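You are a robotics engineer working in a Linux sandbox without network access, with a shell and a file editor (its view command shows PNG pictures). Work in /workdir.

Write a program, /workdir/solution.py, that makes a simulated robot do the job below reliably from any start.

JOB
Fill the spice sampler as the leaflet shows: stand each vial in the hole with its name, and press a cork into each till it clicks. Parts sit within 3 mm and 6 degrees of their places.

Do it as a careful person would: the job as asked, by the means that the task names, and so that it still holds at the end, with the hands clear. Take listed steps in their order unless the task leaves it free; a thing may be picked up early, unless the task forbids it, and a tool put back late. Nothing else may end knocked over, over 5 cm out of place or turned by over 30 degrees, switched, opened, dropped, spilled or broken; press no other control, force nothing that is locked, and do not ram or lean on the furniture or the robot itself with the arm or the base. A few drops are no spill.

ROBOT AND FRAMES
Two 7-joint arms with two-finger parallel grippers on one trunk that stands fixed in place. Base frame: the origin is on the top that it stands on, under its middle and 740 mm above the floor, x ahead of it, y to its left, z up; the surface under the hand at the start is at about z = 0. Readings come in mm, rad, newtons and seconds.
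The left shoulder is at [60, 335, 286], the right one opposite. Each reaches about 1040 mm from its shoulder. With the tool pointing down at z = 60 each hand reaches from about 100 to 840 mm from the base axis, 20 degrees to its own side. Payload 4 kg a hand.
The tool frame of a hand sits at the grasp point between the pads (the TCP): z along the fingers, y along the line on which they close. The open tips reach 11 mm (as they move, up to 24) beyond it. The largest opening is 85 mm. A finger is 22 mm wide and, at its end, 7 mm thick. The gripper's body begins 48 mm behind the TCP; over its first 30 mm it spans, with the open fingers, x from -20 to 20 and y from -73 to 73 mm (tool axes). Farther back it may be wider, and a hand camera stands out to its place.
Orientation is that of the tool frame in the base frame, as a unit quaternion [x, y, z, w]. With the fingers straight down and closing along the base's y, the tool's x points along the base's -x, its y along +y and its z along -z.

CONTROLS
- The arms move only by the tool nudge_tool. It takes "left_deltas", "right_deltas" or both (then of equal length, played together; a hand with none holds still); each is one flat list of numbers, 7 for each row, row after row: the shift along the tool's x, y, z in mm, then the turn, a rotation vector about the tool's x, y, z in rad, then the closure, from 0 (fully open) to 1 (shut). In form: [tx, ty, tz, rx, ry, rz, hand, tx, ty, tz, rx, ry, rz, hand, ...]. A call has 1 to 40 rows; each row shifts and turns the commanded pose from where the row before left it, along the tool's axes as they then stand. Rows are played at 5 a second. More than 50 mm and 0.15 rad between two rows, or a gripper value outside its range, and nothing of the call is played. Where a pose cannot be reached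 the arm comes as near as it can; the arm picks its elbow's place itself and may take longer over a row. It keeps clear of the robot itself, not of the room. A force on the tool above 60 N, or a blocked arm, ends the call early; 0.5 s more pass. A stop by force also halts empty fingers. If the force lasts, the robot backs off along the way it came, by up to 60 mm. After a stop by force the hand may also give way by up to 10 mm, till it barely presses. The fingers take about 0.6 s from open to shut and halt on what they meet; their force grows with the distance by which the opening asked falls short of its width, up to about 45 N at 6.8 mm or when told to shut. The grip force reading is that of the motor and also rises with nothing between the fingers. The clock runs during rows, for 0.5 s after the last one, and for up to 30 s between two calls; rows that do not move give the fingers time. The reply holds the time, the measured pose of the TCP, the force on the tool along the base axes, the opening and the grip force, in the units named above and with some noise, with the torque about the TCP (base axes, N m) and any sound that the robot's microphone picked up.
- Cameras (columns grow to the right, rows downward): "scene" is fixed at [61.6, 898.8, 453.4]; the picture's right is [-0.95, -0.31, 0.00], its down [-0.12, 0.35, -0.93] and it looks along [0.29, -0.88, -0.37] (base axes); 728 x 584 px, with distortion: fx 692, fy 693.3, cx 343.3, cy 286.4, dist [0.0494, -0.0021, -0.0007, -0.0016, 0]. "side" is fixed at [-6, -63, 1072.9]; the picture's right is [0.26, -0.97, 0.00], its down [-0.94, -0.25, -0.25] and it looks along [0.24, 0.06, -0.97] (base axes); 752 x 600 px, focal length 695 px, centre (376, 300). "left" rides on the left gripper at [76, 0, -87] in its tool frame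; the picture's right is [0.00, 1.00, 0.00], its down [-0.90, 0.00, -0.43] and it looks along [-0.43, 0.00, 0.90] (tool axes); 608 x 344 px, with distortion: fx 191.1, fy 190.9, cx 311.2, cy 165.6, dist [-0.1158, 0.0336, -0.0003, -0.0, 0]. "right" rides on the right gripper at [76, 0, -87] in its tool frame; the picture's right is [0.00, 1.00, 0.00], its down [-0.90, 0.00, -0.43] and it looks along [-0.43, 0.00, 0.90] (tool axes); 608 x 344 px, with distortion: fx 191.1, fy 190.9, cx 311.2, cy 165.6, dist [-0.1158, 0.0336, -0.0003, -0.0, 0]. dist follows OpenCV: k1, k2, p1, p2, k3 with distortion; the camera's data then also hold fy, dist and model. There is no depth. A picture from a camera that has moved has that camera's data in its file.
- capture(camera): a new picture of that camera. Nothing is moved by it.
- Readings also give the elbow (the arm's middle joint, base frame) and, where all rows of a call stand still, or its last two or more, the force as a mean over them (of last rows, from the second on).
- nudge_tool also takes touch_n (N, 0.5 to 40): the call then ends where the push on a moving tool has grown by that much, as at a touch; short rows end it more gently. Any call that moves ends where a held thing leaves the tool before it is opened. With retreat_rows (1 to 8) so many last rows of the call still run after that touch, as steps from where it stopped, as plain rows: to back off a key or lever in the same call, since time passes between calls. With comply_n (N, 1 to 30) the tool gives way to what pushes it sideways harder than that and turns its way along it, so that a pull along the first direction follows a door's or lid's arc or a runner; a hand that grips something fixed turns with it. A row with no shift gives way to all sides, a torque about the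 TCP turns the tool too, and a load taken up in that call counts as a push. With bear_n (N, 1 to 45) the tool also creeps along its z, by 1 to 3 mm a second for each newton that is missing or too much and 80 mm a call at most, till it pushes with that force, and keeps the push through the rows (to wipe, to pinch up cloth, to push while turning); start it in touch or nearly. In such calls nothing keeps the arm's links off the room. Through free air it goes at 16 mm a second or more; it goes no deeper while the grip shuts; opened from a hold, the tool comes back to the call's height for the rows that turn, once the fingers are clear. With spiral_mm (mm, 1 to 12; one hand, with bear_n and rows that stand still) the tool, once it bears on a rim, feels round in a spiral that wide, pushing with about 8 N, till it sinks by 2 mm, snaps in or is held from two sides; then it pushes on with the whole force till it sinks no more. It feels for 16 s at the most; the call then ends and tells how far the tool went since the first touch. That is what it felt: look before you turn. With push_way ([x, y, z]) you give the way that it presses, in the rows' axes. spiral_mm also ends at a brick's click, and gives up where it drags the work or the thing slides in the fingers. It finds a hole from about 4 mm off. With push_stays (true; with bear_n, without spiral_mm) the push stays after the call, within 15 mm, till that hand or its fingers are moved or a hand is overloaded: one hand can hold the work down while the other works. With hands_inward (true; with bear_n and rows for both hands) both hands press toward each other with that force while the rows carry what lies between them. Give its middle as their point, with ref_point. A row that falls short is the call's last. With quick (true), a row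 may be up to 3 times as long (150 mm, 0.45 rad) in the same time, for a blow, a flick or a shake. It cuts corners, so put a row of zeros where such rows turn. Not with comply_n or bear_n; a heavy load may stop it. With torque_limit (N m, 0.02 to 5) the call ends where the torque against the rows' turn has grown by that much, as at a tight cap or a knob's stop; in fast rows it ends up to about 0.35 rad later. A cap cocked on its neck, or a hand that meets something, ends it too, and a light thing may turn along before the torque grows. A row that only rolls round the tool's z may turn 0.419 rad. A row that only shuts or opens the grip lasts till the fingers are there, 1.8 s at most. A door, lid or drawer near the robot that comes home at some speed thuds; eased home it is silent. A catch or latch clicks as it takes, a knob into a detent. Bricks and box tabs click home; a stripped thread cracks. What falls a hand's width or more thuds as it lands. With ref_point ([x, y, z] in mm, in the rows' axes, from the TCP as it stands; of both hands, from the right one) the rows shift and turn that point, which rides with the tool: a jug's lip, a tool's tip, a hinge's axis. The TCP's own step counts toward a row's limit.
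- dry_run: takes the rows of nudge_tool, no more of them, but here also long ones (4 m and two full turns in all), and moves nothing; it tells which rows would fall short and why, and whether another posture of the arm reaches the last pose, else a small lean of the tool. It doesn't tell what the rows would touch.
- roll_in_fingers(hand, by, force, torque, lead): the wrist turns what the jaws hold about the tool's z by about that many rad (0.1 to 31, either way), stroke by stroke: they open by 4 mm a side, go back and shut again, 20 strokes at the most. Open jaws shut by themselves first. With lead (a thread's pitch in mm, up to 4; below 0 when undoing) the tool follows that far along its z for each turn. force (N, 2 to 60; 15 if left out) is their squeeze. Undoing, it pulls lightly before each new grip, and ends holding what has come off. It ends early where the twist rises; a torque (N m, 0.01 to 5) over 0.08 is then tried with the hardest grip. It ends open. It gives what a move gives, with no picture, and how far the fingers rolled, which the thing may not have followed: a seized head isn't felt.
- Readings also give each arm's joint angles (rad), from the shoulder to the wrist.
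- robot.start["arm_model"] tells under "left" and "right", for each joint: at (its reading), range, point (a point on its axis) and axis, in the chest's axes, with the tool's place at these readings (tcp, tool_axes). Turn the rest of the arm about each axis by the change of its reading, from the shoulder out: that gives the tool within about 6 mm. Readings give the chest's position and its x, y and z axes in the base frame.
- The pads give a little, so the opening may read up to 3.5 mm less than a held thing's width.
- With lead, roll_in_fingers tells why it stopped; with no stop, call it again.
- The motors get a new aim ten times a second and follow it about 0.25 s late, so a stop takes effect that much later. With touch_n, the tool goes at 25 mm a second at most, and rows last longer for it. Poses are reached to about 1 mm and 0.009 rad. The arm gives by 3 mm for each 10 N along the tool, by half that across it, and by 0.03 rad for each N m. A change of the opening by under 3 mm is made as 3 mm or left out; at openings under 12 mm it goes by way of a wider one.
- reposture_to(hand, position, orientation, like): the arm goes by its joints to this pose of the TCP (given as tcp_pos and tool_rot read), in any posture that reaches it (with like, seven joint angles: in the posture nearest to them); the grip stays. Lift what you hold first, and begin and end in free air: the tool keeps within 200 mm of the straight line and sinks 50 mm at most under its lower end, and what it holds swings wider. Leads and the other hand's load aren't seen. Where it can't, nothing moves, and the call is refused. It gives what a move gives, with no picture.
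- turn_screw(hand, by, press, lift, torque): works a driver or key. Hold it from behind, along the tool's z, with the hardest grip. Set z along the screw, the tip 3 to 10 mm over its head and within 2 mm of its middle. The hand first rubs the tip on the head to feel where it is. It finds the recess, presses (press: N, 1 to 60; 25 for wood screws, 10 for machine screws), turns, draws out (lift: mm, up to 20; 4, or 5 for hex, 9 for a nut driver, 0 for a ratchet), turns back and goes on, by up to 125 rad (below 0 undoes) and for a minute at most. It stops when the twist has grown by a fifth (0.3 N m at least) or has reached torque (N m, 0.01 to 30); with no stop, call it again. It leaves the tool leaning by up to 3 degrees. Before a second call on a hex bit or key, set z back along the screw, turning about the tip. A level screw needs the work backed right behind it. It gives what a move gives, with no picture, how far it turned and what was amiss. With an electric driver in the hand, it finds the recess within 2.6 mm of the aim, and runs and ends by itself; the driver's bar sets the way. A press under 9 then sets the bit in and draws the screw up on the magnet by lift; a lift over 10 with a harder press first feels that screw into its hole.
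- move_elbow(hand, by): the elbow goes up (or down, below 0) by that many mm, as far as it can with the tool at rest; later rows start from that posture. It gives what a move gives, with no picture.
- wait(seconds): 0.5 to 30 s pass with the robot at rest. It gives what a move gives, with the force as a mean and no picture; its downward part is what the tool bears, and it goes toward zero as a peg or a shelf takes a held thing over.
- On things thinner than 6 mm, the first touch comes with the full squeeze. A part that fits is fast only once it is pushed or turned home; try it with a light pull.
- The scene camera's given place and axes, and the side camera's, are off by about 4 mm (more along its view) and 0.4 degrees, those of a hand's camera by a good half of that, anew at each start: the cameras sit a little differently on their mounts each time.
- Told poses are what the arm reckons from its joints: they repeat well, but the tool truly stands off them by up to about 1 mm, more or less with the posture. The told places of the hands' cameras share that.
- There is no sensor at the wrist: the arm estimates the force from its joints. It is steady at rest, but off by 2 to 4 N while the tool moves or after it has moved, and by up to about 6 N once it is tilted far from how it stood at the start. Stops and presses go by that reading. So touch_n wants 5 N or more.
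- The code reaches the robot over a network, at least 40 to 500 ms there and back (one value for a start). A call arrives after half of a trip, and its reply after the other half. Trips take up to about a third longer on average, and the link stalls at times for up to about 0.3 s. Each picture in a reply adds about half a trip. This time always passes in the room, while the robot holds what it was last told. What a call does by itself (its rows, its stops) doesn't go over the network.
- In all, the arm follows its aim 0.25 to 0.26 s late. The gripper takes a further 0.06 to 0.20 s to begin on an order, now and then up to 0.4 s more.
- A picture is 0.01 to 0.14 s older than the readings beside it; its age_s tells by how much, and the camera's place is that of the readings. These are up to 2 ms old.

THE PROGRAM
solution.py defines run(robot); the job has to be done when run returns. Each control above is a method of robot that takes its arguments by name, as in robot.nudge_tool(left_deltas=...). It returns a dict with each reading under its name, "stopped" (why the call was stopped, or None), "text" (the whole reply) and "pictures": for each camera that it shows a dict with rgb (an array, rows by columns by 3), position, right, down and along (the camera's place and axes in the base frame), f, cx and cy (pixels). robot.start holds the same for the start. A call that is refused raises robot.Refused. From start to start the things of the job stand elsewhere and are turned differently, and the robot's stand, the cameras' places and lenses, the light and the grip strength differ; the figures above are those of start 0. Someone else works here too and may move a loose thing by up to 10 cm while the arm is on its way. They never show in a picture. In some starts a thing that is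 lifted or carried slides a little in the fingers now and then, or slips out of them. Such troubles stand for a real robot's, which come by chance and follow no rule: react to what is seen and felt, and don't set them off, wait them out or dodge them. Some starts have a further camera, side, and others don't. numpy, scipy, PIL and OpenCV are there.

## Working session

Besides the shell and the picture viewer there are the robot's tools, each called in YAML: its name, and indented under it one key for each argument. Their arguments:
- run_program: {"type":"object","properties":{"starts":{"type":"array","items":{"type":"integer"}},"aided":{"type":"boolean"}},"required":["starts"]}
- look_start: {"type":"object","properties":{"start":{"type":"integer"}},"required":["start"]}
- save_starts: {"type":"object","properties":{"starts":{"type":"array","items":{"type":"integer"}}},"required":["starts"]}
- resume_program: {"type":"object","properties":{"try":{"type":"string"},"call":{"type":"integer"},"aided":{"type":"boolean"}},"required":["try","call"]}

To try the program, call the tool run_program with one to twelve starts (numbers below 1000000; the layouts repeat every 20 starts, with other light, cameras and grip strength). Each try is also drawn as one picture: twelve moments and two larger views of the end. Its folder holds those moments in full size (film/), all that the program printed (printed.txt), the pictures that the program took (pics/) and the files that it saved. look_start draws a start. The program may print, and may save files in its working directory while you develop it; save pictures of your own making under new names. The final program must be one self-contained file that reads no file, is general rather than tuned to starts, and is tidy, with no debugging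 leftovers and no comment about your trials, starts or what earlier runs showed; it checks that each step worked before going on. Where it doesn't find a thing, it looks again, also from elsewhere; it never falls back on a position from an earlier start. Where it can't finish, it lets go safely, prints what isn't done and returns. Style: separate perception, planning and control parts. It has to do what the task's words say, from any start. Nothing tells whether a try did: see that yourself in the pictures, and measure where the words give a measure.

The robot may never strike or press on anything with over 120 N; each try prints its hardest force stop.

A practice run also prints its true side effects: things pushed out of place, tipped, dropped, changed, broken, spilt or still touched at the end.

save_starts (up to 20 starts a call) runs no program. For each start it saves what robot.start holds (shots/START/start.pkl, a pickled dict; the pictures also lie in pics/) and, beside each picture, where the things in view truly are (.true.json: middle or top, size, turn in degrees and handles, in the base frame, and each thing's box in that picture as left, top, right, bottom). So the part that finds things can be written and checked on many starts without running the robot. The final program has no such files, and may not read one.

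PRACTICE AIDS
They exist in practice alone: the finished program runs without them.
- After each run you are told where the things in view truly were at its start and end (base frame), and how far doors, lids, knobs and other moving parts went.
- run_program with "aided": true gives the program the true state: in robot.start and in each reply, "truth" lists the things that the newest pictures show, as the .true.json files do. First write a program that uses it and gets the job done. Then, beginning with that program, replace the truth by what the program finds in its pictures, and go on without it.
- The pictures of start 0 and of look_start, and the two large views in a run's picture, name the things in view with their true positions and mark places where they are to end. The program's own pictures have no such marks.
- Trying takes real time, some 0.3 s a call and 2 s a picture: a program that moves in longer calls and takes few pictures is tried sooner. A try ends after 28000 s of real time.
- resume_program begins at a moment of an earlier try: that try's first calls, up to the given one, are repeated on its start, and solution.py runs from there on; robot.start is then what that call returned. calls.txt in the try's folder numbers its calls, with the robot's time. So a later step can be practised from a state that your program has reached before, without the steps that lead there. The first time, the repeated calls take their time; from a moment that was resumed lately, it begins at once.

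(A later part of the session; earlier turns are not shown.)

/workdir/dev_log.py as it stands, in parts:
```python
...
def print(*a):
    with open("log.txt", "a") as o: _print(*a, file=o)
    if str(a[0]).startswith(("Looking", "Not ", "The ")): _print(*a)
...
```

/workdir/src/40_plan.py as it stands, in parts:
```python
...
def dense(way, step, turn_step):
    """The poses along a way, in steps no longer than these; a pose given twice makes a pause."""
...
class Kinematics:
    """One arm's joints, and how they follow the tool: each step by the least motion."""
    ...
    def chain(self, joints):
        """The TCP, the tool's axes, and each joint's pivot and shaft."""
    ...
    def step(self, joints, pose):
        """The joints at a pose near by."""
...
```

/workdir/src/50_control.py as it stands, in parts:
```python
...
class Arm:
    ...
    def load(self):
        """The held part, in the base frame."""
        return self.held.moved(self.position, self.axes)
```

```bash
cd /workdir && cat dev_log.py dev_drop.py t_stuck.py lg.sh sm.py build.sh; ls; ls runs | tail -30
```

```text
# ---- dev logging ----
import json, sys, time
np.set_printoptions(precision=1, suppress=True, linewidth=200)
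_look, _play0 = Arm.look, Arm._play
_N = [0]
_print = print
def print(*a):
    with open("log.txt", "a") as o: _print(*a, file=o)
    if str(a[0]).startswith(("Looking", "Not ", "The ")): _print(*a)
def _logged_look(self):
    r = self.robot.capture(camera=self.hand)
    v = View(r["pictures"][self.hand], self.correction, self.width)
    v.truth = r.get("truth")
    self.axes = v.told_axes.T @ self.mount[1]
    self.position = v.told_position - self.axes @ self.mount[0]
    f = sys._getframe(1); tag = f.f_code.co_name
    part = f.f_locals.get("part")
    P = lambda p: p and [p.name, np.asarray(p.foot).tolist(), np.asarray(p.axis).tolist()]
    with open("looks.jsonl", "a") as o:
        o.write(json.dumps(dict(n=_N[0], hand=self.hand, width=self.width, corr=list(self.correction), tag=tag, truth=v.truth,
                                pos=self.position.tolist(), axes=self.axes.tolist(), held=P(self.held), part=P(part),
                                loose=[P(p) for p in _JOB[0].scene.loose], placed=[P(p) for p in _JOB[0].scene.placed],
                                rack=_JOB[0].scene.rack and [_JOB[0].scene.rack.x, _JOB[0].scene.rack.y, _JOB[0].scene.rack.yaw])) + "\n")
    _N[0] += 1
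    _LAST[0] = v
    return v
Arm.look = _logged_look
_LAST = [None]
_read0 = Arm._read
def _logged_read(self, reply):
    _read0(self, reply)
    f = sys._getframe(1); names = []
    while f and len(names) < 4:
        if f.f_code.co_name not in ("_play", "<genexpr>"): names.append(f.f_code.co_name)
        f = f.f_back
    extra = [l for l in reply["text"].split("\n") if l and not l.startswith(("left joints", "right joints", "left_", "right_", "chest", "time_s"))]
    print(f"  t={reply['time_s']:.0f} n{_N[0]} {self.hand[0]} {names[0]}<{names[1]} {self.position} w{self.width} F{reply[self.hand+'_contact_force']}",
          ("load %s" % self.load.foot) if self.held else "", "|".join(e[:90] for e in extra))
Arm._read = _logged_read
_JOB = [None]
_init0 = Job.__init__
def _init(self, robot):
    _JOB[0] = self; _init0(self, robot)
Job.__init__ = _init
_pick0 = Job.pick
def _pick(self, arm, part, transfer, way):
    print("PICK", part.name, part.foot, np.round(part.axis, 2).tolist(), arm.hand, "grip", np.degrees(transfer.grip[3:]), "release", np.degrees(transfer.release[3:]), "to", transfer.target.foot, "q", np.round(arm.joints, 2).tolist())
    return _pick0(self, arm, part, transfer, way)
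Job.pick = _pick
_gb0 = Job.get_bearings
def _gb(self):
    _gb0(self)
    print("RACK", self.scene.rack, "\nROOM", self.scene.room, "\nCORR", [a.correction for a in self.arms.values()])
    print("PARTS", [(p.name, p.foot.round(1).tolist(), round(p.score, 2)) for p in self.scene.loose])
Job.get_bearings = _gb

_rp0 = refit_part
def refit_part(views, part, scene, any_way=False):
    p = _rp0(views, part, scene, any_way)
    print("REFIT", f"n{_N[0]-1}", part.name, len(views), "from", part.middle, np.round(part.axis, 2).tolist(), "to", p and (p.middle, np.round(p.axis, 2).tolist(), round(float(p.score), 2)))
    return p
_fp0 = find_parts
_D = lambda ps: [(p.name, p.middle.round().astype(int).tolist(), round(float(p.axis[2]), 2), round(float(p.score), 2)) for p in ps]
def find_parts(views, scene):
    ps = _fp0(views, scene); print("FOUND", _D(ps)); return ps
_ts0 = Job.take_stock
def _ts(self, views):
    _ts0(self, views); print("LOOSE", _D(self.scene.loose)); print("PLACED", len(self.scene.placed))
Job.take_stock = _ts


# ---- dev: deliberate drops ----
_pick1 = Job.pick
_D2 = {}
def _pick_drop(self, arm, part, transfer, way):
    if not _D2:
        rng = _D2["rng"] = np.random.default_rng(int(abs(self.robot.start["left_tcp_pos"][0] * 10)))
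        _D2["vials"] = set(rng.permutation(list(NAME_TINTS))[:2]); _D2["corks"] = set(rng.permutation(7)[:3] + 7); _D2["probe"] = {4, 10}
    n = len(self.scene.placed)
    ok = _pick1(self, arm, part, transfer, way)
    if ok and (part.name in _D2["vials"] or n in _D2["corks"]):
        _D2["vials"].discard(part.name); _D2["corks"].discard(n)
        p = arm.pose.copy(); p[2] -= _D2["rng"].uniform(10, 40)
        p[4] += np.radians(_D2["rng"].choice([4, 8]) if not part.is_cork else _D2["rng"].choice([10, 25, 40]))
        if arm.can_go([arm.pose, p]): arm.go([p])
        arm.open_to(60)
        raise Trouble("DROP " + part.name)
    return ok
Job.pick = _pick_drop
_mo1 = Job.move_one
def _mo(self, name):
    n = len(self.scene.placed)
    if _D2 and n in _D2["probe"] and PROBE:
        _D2["probe"].discard(n)
        for hole in range(HOLES):
            nm = "cork" if n > 7 else self.scene.rack.names[hole]
            print("PROBE", nm, hole, hole not in self.scene.empty_holes(nm), self.is_in_rack(nm, hole))
    return _mo1(self, name)
Job.move_one = _mo
PROBE = True
from viz import *
ims=[]
for d,n in (('31','chilli'),('33','cardamom'),('35','hibiscus')):
    r=Run('runs/011_start'+d); l=r.L[-1]; p=[P(p) for p in l['loose'] if p[0]==n][0]; print(p,p.middle)
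    sc=S.Scene(S.find_room(r.survey(),r.rack),r.rack); print(sc.room.leaflet)
    ss=[S.Sight(r.view(i),sc) for i in range(len(r.L)-15,len(r.L))]
    ims+=[crop(s,[p],R=100,Z=2,txt=d) for s in S.sights_of(p.middle,ss)[:3]]
v=[r for r in range(1)]
r=Run('runs/011_start29'); sc=S.Scene(S.find_room(r.survey(),r.rack),r.rack)
for i in (34,35,57): ims.append(crop(S.Sight(r.view(i),sc),[P(r.L[i]['part'])],R=100,Z=2,txt='29 n%d'%i))
sheet(ims,4)
# usage: lg.sh run [from-pattern] [lines]
sed -n "/${2:-RACK}/,\$p" $1/log.txt | grep -E "^(PICK|REFIT|Looking|Not fin|The sam|Trace)|thud|press<lower|reach|blocked|left the|Error|shut<pick|lower_onto" | sed -E 's/ q \[.*//; s/array//; s/: the force on the tool.*//; s/  +/ /g; s/ F\[[^]]*\]//' | cut -c1-190 | head -${3:-30}
import sys,re,numpy as np
for d in sys.argv[1:]:
    L=open(d+'/log.txt').read().split('\n')
    sp=sum('press<lower_into' in l for l in L); picks=sum(l.startswith('PICK') for l in L)
    R=[l for l in L if l.startswith('REFIT')]; one=[l for l in R if re.search(r' 1 from',l)]
    sc=[(float(re.search(r', ([-0-9.]+)\)$',l).group(1)),l.split()[2]) for l in one if not l.endswith('None')]
    mv=[]
    for l in one:
        m=re.search(r'from \[(.*?)\].*array\(\[(.*?)\]\), \[(.*?)\]',l)
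        if m: mv.append(np.linalg.norm(np.fromstring(m.group(1),sep=' ')-np.fromstring(m.group(2),sep=',')))
    pr=sum('press<bear' in l for l in L)
    print(d[5:],'picks',picks,'spirals',sp,'presses',pr,'inspects',len(R)-len(one),'none',sum(l.endswith('None') for l in R),'minscore',sorted(sc)[:2],'maxmove',np.round(sorted(mv)[-3:],1),'resets',sum('reset_posture<' in l and 'go<' not in l for l in L))
#!/bin/sh
# usage: build.sh [extra dev files]
cat src/[0-9]*.py "$@" > solution.py
a.txt
b.txt
ba.py
build.sh
cam.py
col.pkl
data.py
dev_drop.py
dev_log.py
dev_truth.py
exlib.py
fake.py
kintest.py
lg.sh
mont.py
pics
pr.sh
runs
shots
sm.py
solution.py
src
start0
t31.py
t_cal.py
t_close.py
t_col.py
t_cork.py
t_dims.py
t_find.py
t_fit.py
t_held.py
t_hole.py
t_low.py
t_low2.py
t_mem.py
t_moves.py
t_plan.py
t_rack.py
t_room.py
t_stuck.py
t_tint.py
t_tint2.py
v
viz.py
008_start5
008_start6
008_start7
008_start9
009_start10
009_start12
009_start13
009_start15
009_start17
009_start19
010_start20
010_start21
010_start22
010_start23
010_start24
010_start25
010_start26
010_start27
010_start28
010_start29
010_start30
010_start31
011_start21
011_start29
011_start31
011_start32
011_start33
011_start34
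011_start35
011_start36
```

```bash
cd /workdir && ls runs/011_start32 runs/011_start32/film | head -40; grep -n "ROOM" runs/011_start32/log.txt | cut -c1-400; grep -nE "t=14[2-6][0-9] |PICK" runs/011_start32/log.txt | awk -F: '$1>0' | grep -B1 -A14 -E "t=143[0-9] " | cut -c1-230 | head -50
```

```text
runs/011_start32:
calls.txt
film
film.png
log.txt
looks.jsonl
pics
printed.txt
solution.py

runs/011_start32/film:
00_0s.png
01_41s.png
02_111s.png
03_165s.png
04_241s.png
05_384s.png
06_539s.png
07_828s.png
08_972s.png
09_1139s.png
10_1401s.png
11_1562s.png
30:ROOM Room(right_wall=np.float64(-704.0), back_wall=np.float64(752.0), left_edge=np.float64(512.0), leaflet=Leaflet(x=np.float64(548.0), y=np.float64(-88.0), yaw=np.float64(0.0)), boxes=((array([ 636., -704.,    0.]), array([ 752., -576.,  150.])), (array([ 640., -704.,    0.]), array([ 752., -460.,  150.])))) 
663:  t=1428 n248 r go<rise [ 355.2 -400.3  152.7] w31.5 F[-0.2, 2.4, -0.5] load [ 328.5 -401.2  140.3] 
664:  t=1434 n248 r go<carry [ 336.3 -413.1  234.2] w31.5 F[-3.8, 1.1, 0.0] load [ 339.5 -401.   207.5] 
665:  t=1442 n248 r feel_to<lower_onto_table [ 336.8 -412.1   41. ] w31.5 F[-1.3, 2.3, 2.2] load [ 340.  -400.    14.3] 
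666:  t=1445 n248 r feel_to<lower_onto_table [ 337.9 -416.1   27.2] w31.5 F[-4.8, 5.2, 4.9] load [ 341.3 -404.4    0.4] the right upper arm leant on something, up to 49 N|hardest press of base, trunk or arm so far: 49 N
667:  t=1447 n248 r open_to<let_go [ 338.3 -418.1   25.6] w44.1 F[-3.2, 1.9, 1.5]  the right upper arm leant on something, up to 62 N|hardest press of base, trunk or arm so far: 62 N
668:  t=1448 n248 r go<rise [ 338.8 -418.6   25.2] w44.1 F[-2.9, 1.5, 0.4]  the right upper arm leant on something, up to 63 N|hardest press of base, trunk or arm so far: 63 N|stops so far: 1|stopped in row 1 (right hand): the arm
670:  t=1450 n248 r go<rise [ 338.4 -418.1  147.5] w44.1 F[-1.5, 2.2, 1.6]  hardest press of base, trunk or arm so far: 63 N|stops so far: 1
671:  t=1452 n248 r go<travel [ 310.3 -579.4  220. ] w44.1 F[0.9, 0.4, 1.8]  hardest press of base, trunk or arm so far: 63 N|stops so far: 1
672:  t=1454 n249 r go<travel [ 310.2 -455.2  220.1] w44.1 F[0.4, 1.2, 1.5]  hardest press of base, trunk or arm so far: 63 N|stops so far: 1
673:  t=1456 n250 r go<travel [ 309.7 -331.3  220.3] w44.1 F[-0.4, 0.8, 2.9]  hardest press of base, trunk or arm so far: 63 N|stops so far: 1
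674:  t=1458 n251 r go<travel [ 309.5 -206.7  220.2] w44.1 F[-0.6, 1.9, 2.0]  hardest press of base, trunk or arm so far: 63 N|stops so far: 1
675:  t=1460 n252 r go<travel [309.5 -82.9 220.7] w44.1 F[-2.3, -0.2, 1.6]  hardest press of base, trunk or arm so far: 63 N|stops so far: 1
676:  t=1462 n253 r go<travel [309.2  40.5 220.8] w44.1 F[-0.5, 2.0, 3.8]  hardest press of base, trunk or arm so far: 63 N|stops so far: 1
677:  t=1466 n254 r go<travel [ 420.5 -480.   339.5] w44.1 F[-1.6, 0.9, 2.1]  hardest press of base, trunk or arm so far: 63 N|stops so far: 1
678:  t=1468 n254 l go<travel [309.8 560.8 218.9] w0.0 F[1.0, 0.7, 2.2]  hardest press of base, trunk or arm so far: 63 N|stops so far: 1
691:PICK cork [ 341.8 -404.2    0. ] [0.0, 0.0, 1.0] right grip [-135.    0.] release [-135.    0.] to [ 335.3 -234.3   83. ] q [-0.25, 0.26, 0.06, 2.16, -0.03, 0.73, -0.33]
```

```bash
cd /workdir && tail -5 runs/011_start32/calls.txt | cut -c1-300; grep -nE "^ *[0-9]+ .*14(3|4|5)[0-9]\.[0-9]" runs/011_start32/calls.txt | cut -c1-200 | head -20; python3 -c "
import pickle
s=pickle.load(open('shots/0/start.pkl','rb'))
m=s['arm_model']['right']
for k,v in m.items(): print(k,v)
"
```

```text
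1123 1551.4 s dry_run
1124 1553.1 s nudge_tool
1125 1553.2 s capture
1126 1558.6 s dry_run
1127 1562.2 s nudge_tool
1017:1017 1433.8 s nudge_tool
1018:1018 1442.3 s nudge_tool
1019:1019 1444.9 s nudge_tool
1020:1020 1446.7 s nudge_tool
1021:1021 1448.2 s nudge_tool
1022:1022 1449.8 s nudge_tool
1023:1023 1449.9 s dry_run
1024:1024 1452.5 s nudge_tool
1025:1025 1452.7 s capture
1026:1026 1453.0 s dry_run
1027:1027 1454.4 s nudge_tool
1028:1028 1454.6 s capture
1029:1029 1454.8 s dry_run
1030:1030 1456.3 s nudge_tool
1031:1031 1456.4 s capture
1032:1032 1456.7 s dry_run
1033:1033 1458.3 s nudge_tool
1034:1034 1458.4 s capture
1035:1035 1458.7 s dry_run
at [-0.16685, 0.31137, -0.77545, 1.55055, 0.21904, 1.37061, 2.5138]
range [[-3.05433, 3.05433], [-2.19911, 2.19911], [-3.05433, 3.05433], [0.03491, 2.53073], [-3.05433, 3.05433], [-2.04204, 2.04204], [-3.05433, 3.05433]]
point [[60.0, -330.0, -128.3], [59.1, -335.3, 0.0], [121.6, -352.3, 200.3], [181.7, -357.8, 401.9], [343.5, -232.5, 361.7], [427.3, -171.3, 340.6], [427.0, -171.0, 173.1]]
axis [[0.0, 0.0, 1.0], [0.166, 0.9861, 0.0], [-0.3021, 0.0509, -0.9519], [-0.5386, 0.8149, 0.2144], [-0.7925, -0.5763, 0.1995], [-0.5879, 0.809, 0.0016], [0.0015, -0.0009, 1.0]]
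slides [False, False, False, False, False, False, False]
tcp [426.7, -170.9, 31.1]
tool_axes [[-1.0, -0.0007, 0.0015], [-0.0007, 1.0, 0.0009], [-0.0015, 0.0009, -1.0]]
```

```bash
cd /workdir && sed -n 648,664p runs/011_start32/log.txt | cut -c1-260
```

```text
  t=1397 n243 r feel_to<lower_onto_table [ 348.3 -398.2   42.5] w31.2 F[0.5, 1.6, 2.8] load [ 329.8 -398.2   29.3] 
  t=1400 n243 r feel_to<lower_onto_table [ 347.  -399.6   30.9] w31.2 F[0.4, 1.6, 2.3] load [ 328.5 -399.7   17.7] stopped in row 10 (right hand): the force on the tool changed by as much as was asked; the
  t=1401 n243 r open_to<let_go [ 347.  -399.6   30.9] w43.5 F[0.1, 1.8, 1.5]  
  t=1403 n243 r go<rise [ 346.1 -399.7  147.1] w43.5 F[-0.8, 0.2, 1.4]  
  t=1407 n243 r go<travel [ 327.1 -381.   149.8] w43.5 F[-0.5, 2.0, 1.8]  
  t=1411 n244 r go<travel [ 357.4 -384.8  150.2] w43.5 F[-1.5, 0.5, 2.4]  
  t=1414 n245 r go<travel [ 358.5 -414.8  150.2] w43.5 F[-0.4, 1.6, 1.8]  
REFIT n245 cork 3 from [ 340. -400.   16.] [1.0, 0.0, 0.0] to (array([ 341. , -400.2,   16. ]), [1.0, 0.0, 0.0], 0.6)
PICK cork [ 328.5 -400.2   16. ] [1.0, 0.0, 0.0] right grip [-180.  -45.] release [-105.   45.] to [ 340. -400.    0.] q [-0.21, 0.24, 0.09, 2.17, -0.04, 0.73, -0.34]
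  t=1418 n246 r go<pick [ 356.1 -401.3  148.8] w43.5 F[-2.1, 2.7, -2.4]  
REFIT n246 cork 1 from [ 341.  -400.2   16. ] [1.0, 0.0, 0.0] to (array([ 340.2, -400.8,   16. ]), [1.0, 0.03, 0.0], 0.59)
  t=1419 n247 r go<pick [ 355.2 -401.2  148.4] w43.5 F[-1.9, 1.8, -2.1]  
  t=1425 n247 r feel_to<pick [ 354.7 -400.8   28. ] w43.5 F[-0.8, 1.4, 0.3]  
REFIT n247 cork 1 from [ 340.2 -400.8   16. ] [1.0, 0.03, 0.0] to (array([ 339.8, -400.5,   16. ]), [1.0, 0.01, 0.0], 0.54)
  t=1427 n248 r shut<pick [ 355.6 -400.6   28.4] w31.5 F[-1.2, 2.8, 0.8]  
  t=1428 n248 r go<rise [ 355.2 -400.3  152.7] w31.5 F[-0.2, 2.4, -0.5] load [ 328.5 -401.2  140.3] 
  t=1434 n248 r go<carry [ 336.3 -413.1  234.2] w31.5 F[-3.8, 1.1, 0.0] load [ 339.5 -401.   207.5] 
```

View /workdir/runs/011_start32/film/10_1401s.png

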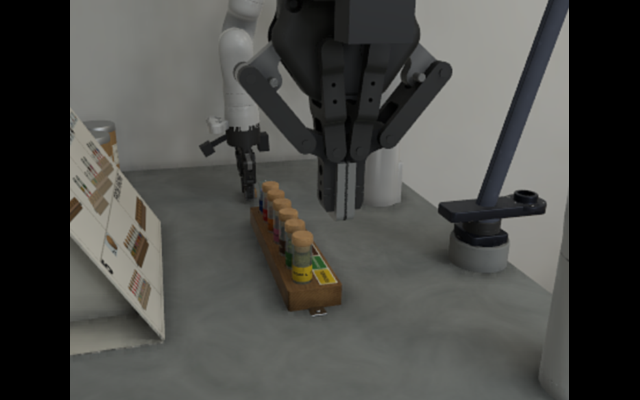

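```bash
cd /workdir && export OMP_NUM_THREADS=1 && cat > t_elbow.py <<'E'
import pickle,numpy as np, solution as S
np.set_printoptions(precision=2,suppress=True,linewidth=200)
s=pickle.load(open('shots/0/start.pkl','rb'))
K=S.Kinematics(s['arm_model']['right'],s['chest position'])
q=np.array([-0.21, 0.24, 0.09, 2.17, -0.04, 0.73, -0.34])
R=np.radians
tcp,ax,_,_=K.chain(q); print(tcp, np.degrees(np.arctan2(-ax[0,1],ax[1,1])))
way=[np.array([358.5,-414.8,150,R(-217.7),0]),np.array([356,-401,149,R(-180),R(-45)]),np.array([355,-401,28,R(-180),R(-45)]),np.array([355,-401,152,R(-180),R(-45)]),np.array([355,-401,234,R(-180),R(-45)]),np.array([336.3,-413,234,R(-105),R(45)]),np.array([336.8,-412,27,R(-105),R(45)])]
for a,b in zip(way,way[1:]):
    for p in S.dense([a,b],20,0.1): q=K.step(q,p)
    P=K.chain(q)[2]; print(b[:3],q,'elbow',P[3],'wrist',P[5])
E
python3 t_elbow.py; cat kintest.py | head -40; grep -n "elbow" a.txt b.txt | head -5
```

```text
[ 360.29 -414.96  151.29] 141.7768790263546
[ 356. -401.  149.] [-0.16  0.78 -0.03  1.57  0.11  1.58  0.08] elbow [ 349.75 -382.06  586.75] wrist [ 574.75 -401.17  367.95]
[ 355. -401.   28.] [-0.16  1.   -0.03  1.59  0.12  1.34  0.06] elbow [ 408.5  -390.02  514.21] wrist [ 573.75 -401.17  246.95]
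[ 355. -401.  152.] [-0.16  0.77 -0.03  1.57  0.11  1.59  0.08] elbow [ 347.75 -381.86  588.7 ] wrist [ 573.75 -401.17  370.95]
[ 355. -401.  234.] [-0.16  0.65 -0.04  1.49  0.11  1.78  0.1 ] elbow [ 309.62 -376.04  621.68] wrist [ 573.74 -401.17  452.96]
[ 336.3 -413.   234. ] [-0.88  0.36  0.08  2.02 -0.62  1.38  2.58] elbow [ 151.57 -448.02  679.4 ] wrist [ 279.51 -624.45  452.76]
[ 336.8 -412.    27. ] [-0.92  0.87  0.01  2.13 -0.81  0.88  3.  ] elbow [ 250.1  -589.86  557.  ] wrist [ 280.02 -623.4   245.81]
import pickle,re,numpy as np
from scipy.spatial.transform import Rotation as Rot
np.set_printoptions(precision=3,suppress=True,linewidth=160)
st=pickle.load(open('shots/0/start.pkl','rb'))
class K:
    def __init__(s,m):
        s.at=np.array(m['at']);s.P=np.array(m['point'])+[0,0,286];s.A=np.array(m['axis']);s.t=np.array(m['tcp'])+[0,0,286];s.R=np.array(m['tool_axes']).T
    def fk(s,q):
        R=np.eye(3);t=np.zeros(3);P=[];A=[]
        for p,a,d in zip(s.P,s.A,q-s.at):
            P.append(R@p+t);A.append(R@a); r=Rot.from_rotvec(a*d).as_matrix(); t=t+R@(p-r@p); R=R@r
        return R@s.t+t,R@s.R,np.array(P),np.array(A)
    def follow(s,q,p1,R1,w=np.ones(7)):
        p0,R0,_,_=s.fk(q); rv=Rot.from_matrix(R0.T@R1).as_rotvec()
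        for f in list(np.linspace(0,1,30))+[1,1]:
            p,R,P,A=s.fk(q); J=np.r_[np.cross(A,p-P).T/1000,A.T]*w
            e=np.r_[(p0+f*(p1-p0)-p)/1000,Rot.from_matrix(R0@Rot.from_rotvec(rv*f).as_matrix()@R.T).as_rotvec()]
            q=q+w*(J.T@np.linalg.solve(J@J.T+1e-5*np.eye(6),e))
        return q
for run in ('004','002'):
  q={h:np.array(st[h+'_joint angles']) for h in('left','right')}
  for l in open(f'runs/{run}_start0/printed.txt'):
    m=re.match(r't=.* (left|right) pos (\[.*?\]) rot (\[.*?\]).* q (\[.*?\])',l)
    if not m: continue
    h=m[1];p,r,q1=(np.array(eval(m[i])) for i in(2,3,4)); k=K(st['arm_model'][h])
    if np.abs(q1-q[h]).max()>.25: print(h,p,'fkerr',(k.fk(q1)[0]-p).round(1),q1,'pred-true',k.follow(q[h],p,Rot.from_quat(r).as_matrix())-q1)
    q[h]=q1
```

```bash
cd /workdir && ls shots/12 shots/12/pics runs/011_start32/pics | head -30; cat mont.py | head -30
```

```text
runs/011_start32/pics:
000_left.json
000_left.png
000_right.json
000_right.png
000_scene.json
000_scene.png
000_side.json
000_side.png
009_right.json
009_right.png
012_right.json
012_right.png
016_right.json
016_right.png
019_right.json
019_right.png
025_left.json
025_left.png
028_left.json
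028_left.png
032_left.json
032_left.png
035_left.json
035_left.png
038_left.json
038_left.png
044_left.json
044_left.png
048_left.json
import sys,cv2,numpy as np
def mont(files,cols,out,scale=1.0,label=True):
    ims=[cv2.imread(f) for f in files]
    h=max(i.shape[0] for i in ims); w=max(i.shape[1] for i in ims)
    rows=(len(ims)+cols-1)//cols
    W,H=int(w*scale),int(h*scale)
    M=np.zeros((rows*H,cols*W,3),np.uint8)
    for k,(f,i) in enumerate(zip(files,ims)):
        i=cv2.resize(i,None,fx=scale,fy=scale,interpolation=cv2.INTER_AREA if scale<1 else cv2.INTER_CUBIC)[:H,:W]
        if label: cv2.putText(i,f[-32:],(3,12),0,0.4,(0,255,255),1)
        M[k//cols*H:k//cols*H+i.shape[0],k%cols*W:k%cols*W+i.shape[1]]=i
    cv2.imwrite(out,M)
if __name__=='__main__':
    mont(sys.argv[4:],int(sys.argv[2]),sys.argv[1],float(sys.argv[3]))
```

View /workdir/runs/011_start32/film.png

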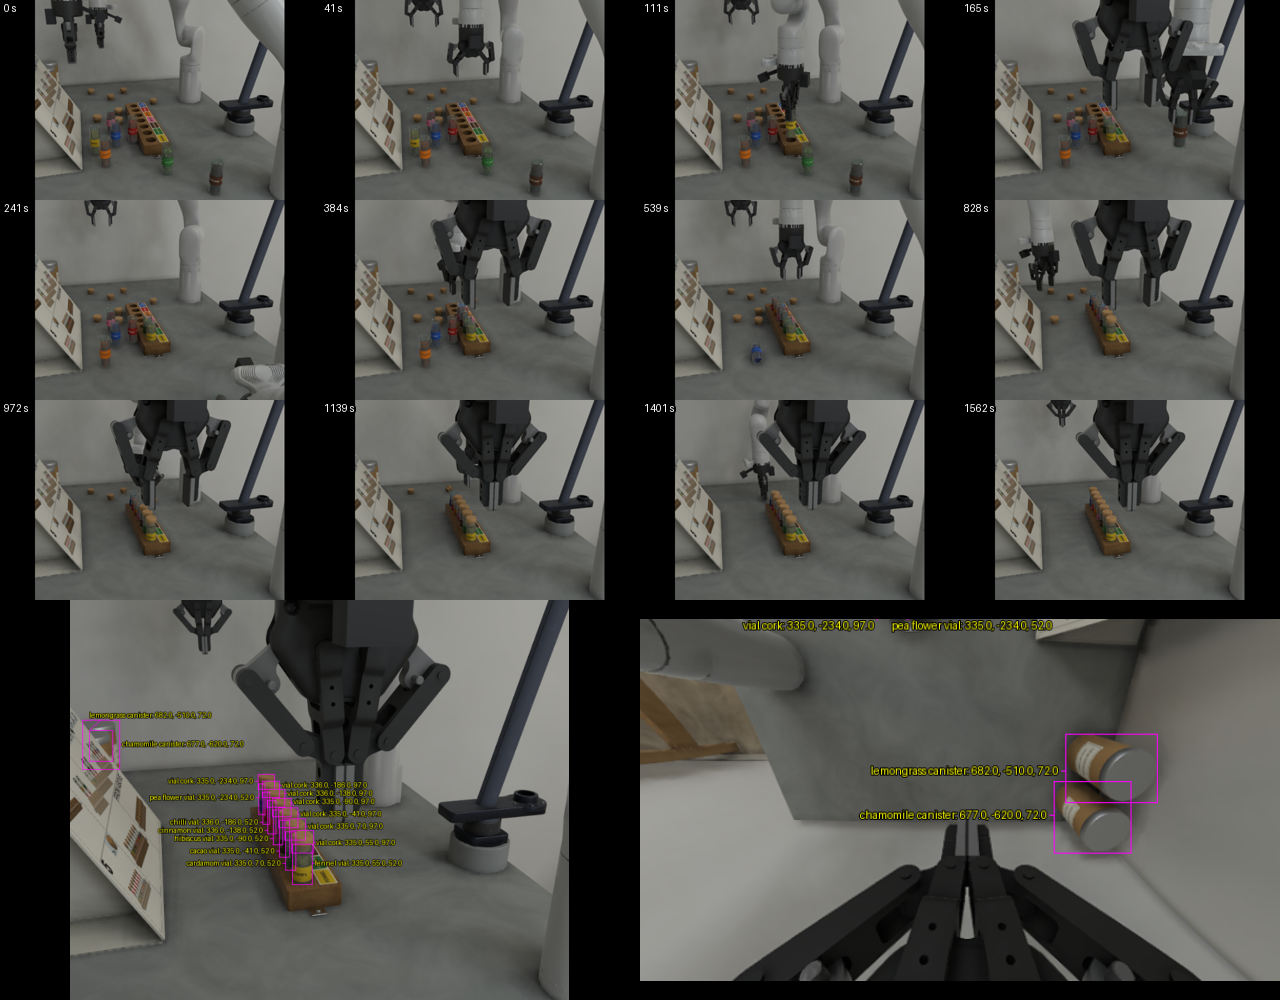

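```bash
cd /workdir && python3 mont.py v/a.png 2 1.0 runs/011_start32/pics/000_side.png runs/011_start32/pics/000_scene.png; cat runs/011_start32/pics/000_side.json | head -c 600
```

```text
{"position": [11.4, 122.1, 1088.3], "right": [-0.7359, -0.6771, 0.0], "down": [-0.6433, 0.6991, -0.312], "along": [0.2113, -0.2296, -0.9501], "f": 746.2, "cx": 376.0, "cy": 300.0, "age_s": 0.074}
```

View /workdir/v/a.png

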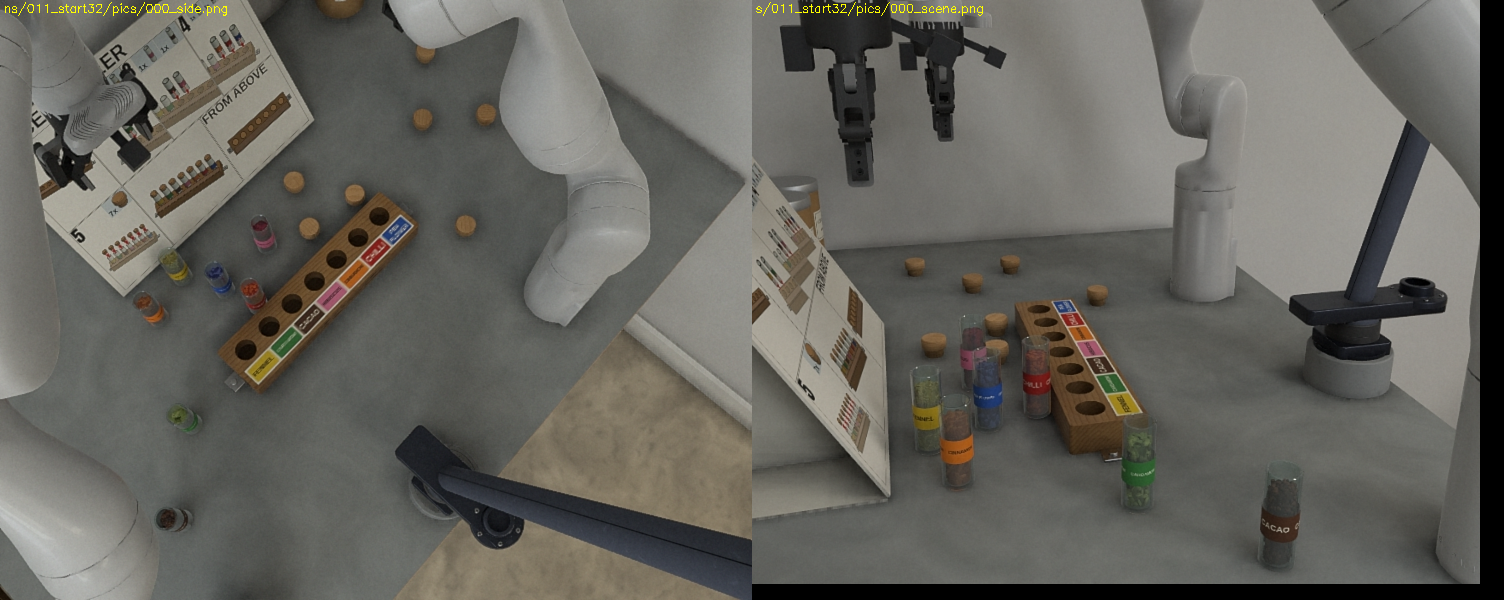

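```bash
cd /workdir && cat > solution.py <<'E'
def run(robot):
    s = robot.start
    print(s["right_joint angles"], s["right_elbow"], s["right_tcp_pos"], s["right_tool_rot"])
    print(s["text"][:1500])
    for cam in ("scene", "side"):
        robot.capture(camera=cam)
E
```

```text
(no output)
```

resume_program:
  try: "011_start32"
  call: 1019

```text
start 32: the program ran to its end; ended at 1446 s after 2 calls; force stops 0; side effects: vial cork4 is still touched; pressed on wallx- with the arm or base; picture: runs/012_start32/film.png
truly, at the start (base frame, mm): fennel vial middle [500.0, 37.0, 44.0], turned 30.0 degrees; cardamom vial middle [323.0, 183.0, 44.0], turned 65.0 degrees; cacao vial middle [234.0, 284.0, 44.0], turned 14.0 degrees; hibiscus vial middle [441.0, -89.0, 44.0], turned -18.0 degrees; cinnamon vial middle [478.0, 106.0, 44.0], turned -166.0 degrees; chilli vial middle [380.0, -10.0, 44.0], turned 23.0 degrees; pea flower vial middle [436.0, 7.0, 44.0], turned 152.0 degrees; vial cork middle [406.0, -151.0, 13.0], turned -179.0 degrees; vial cork middle [489.0, -517.0, 13.0], turned 17.0 degrees; vial cork middle [230.0, -318.0, 13.0], turned 130.0 degrees; vial cork middle [335.0, -493.0, 13.0], turned -130.0 degrees; vial cork middle [481.0, -192.0, 13.0], turned 4.0 degrees; vial cork middle [393.0, -240.0, 13.0], turned -126.0 degrees; vial cork middle [406.0, -416.0, 13.0], turned 132.0 degrees; leaflet middle [638.0, -90.0, 133.0], turned -90.0 degrees; lemongrass canister middle [682.0, -510.0, 72.0], turned -95.0 degrees
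truly, at the end (base frame, mm): fennel vial middle [335.0, 55.0, 52.0], turned 31.0 degrees; cardamom vial middle [335.0, 7.0, 52.0], turned 65.0 degrees; cacao vial middle [335.0, -41.0, 52.0], turned -41.0 degrees; hibiscus vial middle [335.0, -90.0, 52.0], turned -18.0 degrees; cinnamon vial middle [336.0, -138.0, 52.0], turned -166.0 degrees; chilli vial middle [336.0, -186.0, 52.0], turned 83.0 degrees; pea flower vial middle [334.0, -234.0, 52.0], turned 143.0 degrees; vial cork middle [335.0, 55.0, 97.0], turned 177.0 degrees; vial cork middle [336.0, -186.0, 97.0], turned 10.0 degrees; vial cork middle [335.0, -90.0, 97.0], turned 131.0 degrees; vial cork middle [342.0, -404.0, 13.0], turned 110.0 degrees; vial cork middle [335.0, -41.0, 97.0], turned 9.0 degrees; vial cork middle [335.0, 7.0, 97.0], turned -80.0 degrees; vial cork middle [336.0, -138.0, 97.0], turned 132.0 degrees; lemongrass canister middle [682.0, -510.0, 72.0], turned -95.0 degrees; crank grip middle [287.0, 660.0, 17.0], turned -90.0 degrees
[-1.164, 0.906, -0.321, 2.114, -0.55, 0.723, 2.737] [185.0, -635.1, 547.2] [338.0, -416.2, 27.0] [0.732, 0.567, 0.303, -0.227]
time_s: 1444.9
left_tcp_pos: [420.1, 481.0, 338.7]
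left_tool_rot: [0.708, -0.707, 0.001, -0.001]
left_contact_force: [0.5, -0.7, 1.3]
left_wrist_torque: [0.02, 0.0, 0.04]
left_width: 0.0
left_grip_force: 36.0
left_joint angles: [-1.164, 0.356, -1.08, 1.517, 0.316, 1.457, 1.644]
left_elbow: [108.2, 463.0, 681.9]
right_tcp_pos: [338.0, -416.2, 27.0]
right_tool_rot: [0.732, 0.567, 0.303, -0.227]
right_contact_force: [-4.8, 5.2, 4.9]
right_wrist_torque: [-0.27, -0.34, -0.2]
right_width: 31.5
right_grip_force: 50.0
right_joint angles: [-1.164, 0.906, -0.321, 2.114, -0.55, 0.723, 2.737]
right_elbow: [185.0, -635.1, 547.2]
right joints allow a turn about the tool's z of: [6.283, -2.094]
the right upper arm leant on something, up to 49 N
chest position: [-0.3, 0.3, 285.7]
chest axes: [[1.0, 0.0, 0.0004], [0.0, 1.0, -0.0013], [-0.0004, 0.0013, 1.0]]
hardest press of base, trunk or arm so far: 49 N
```

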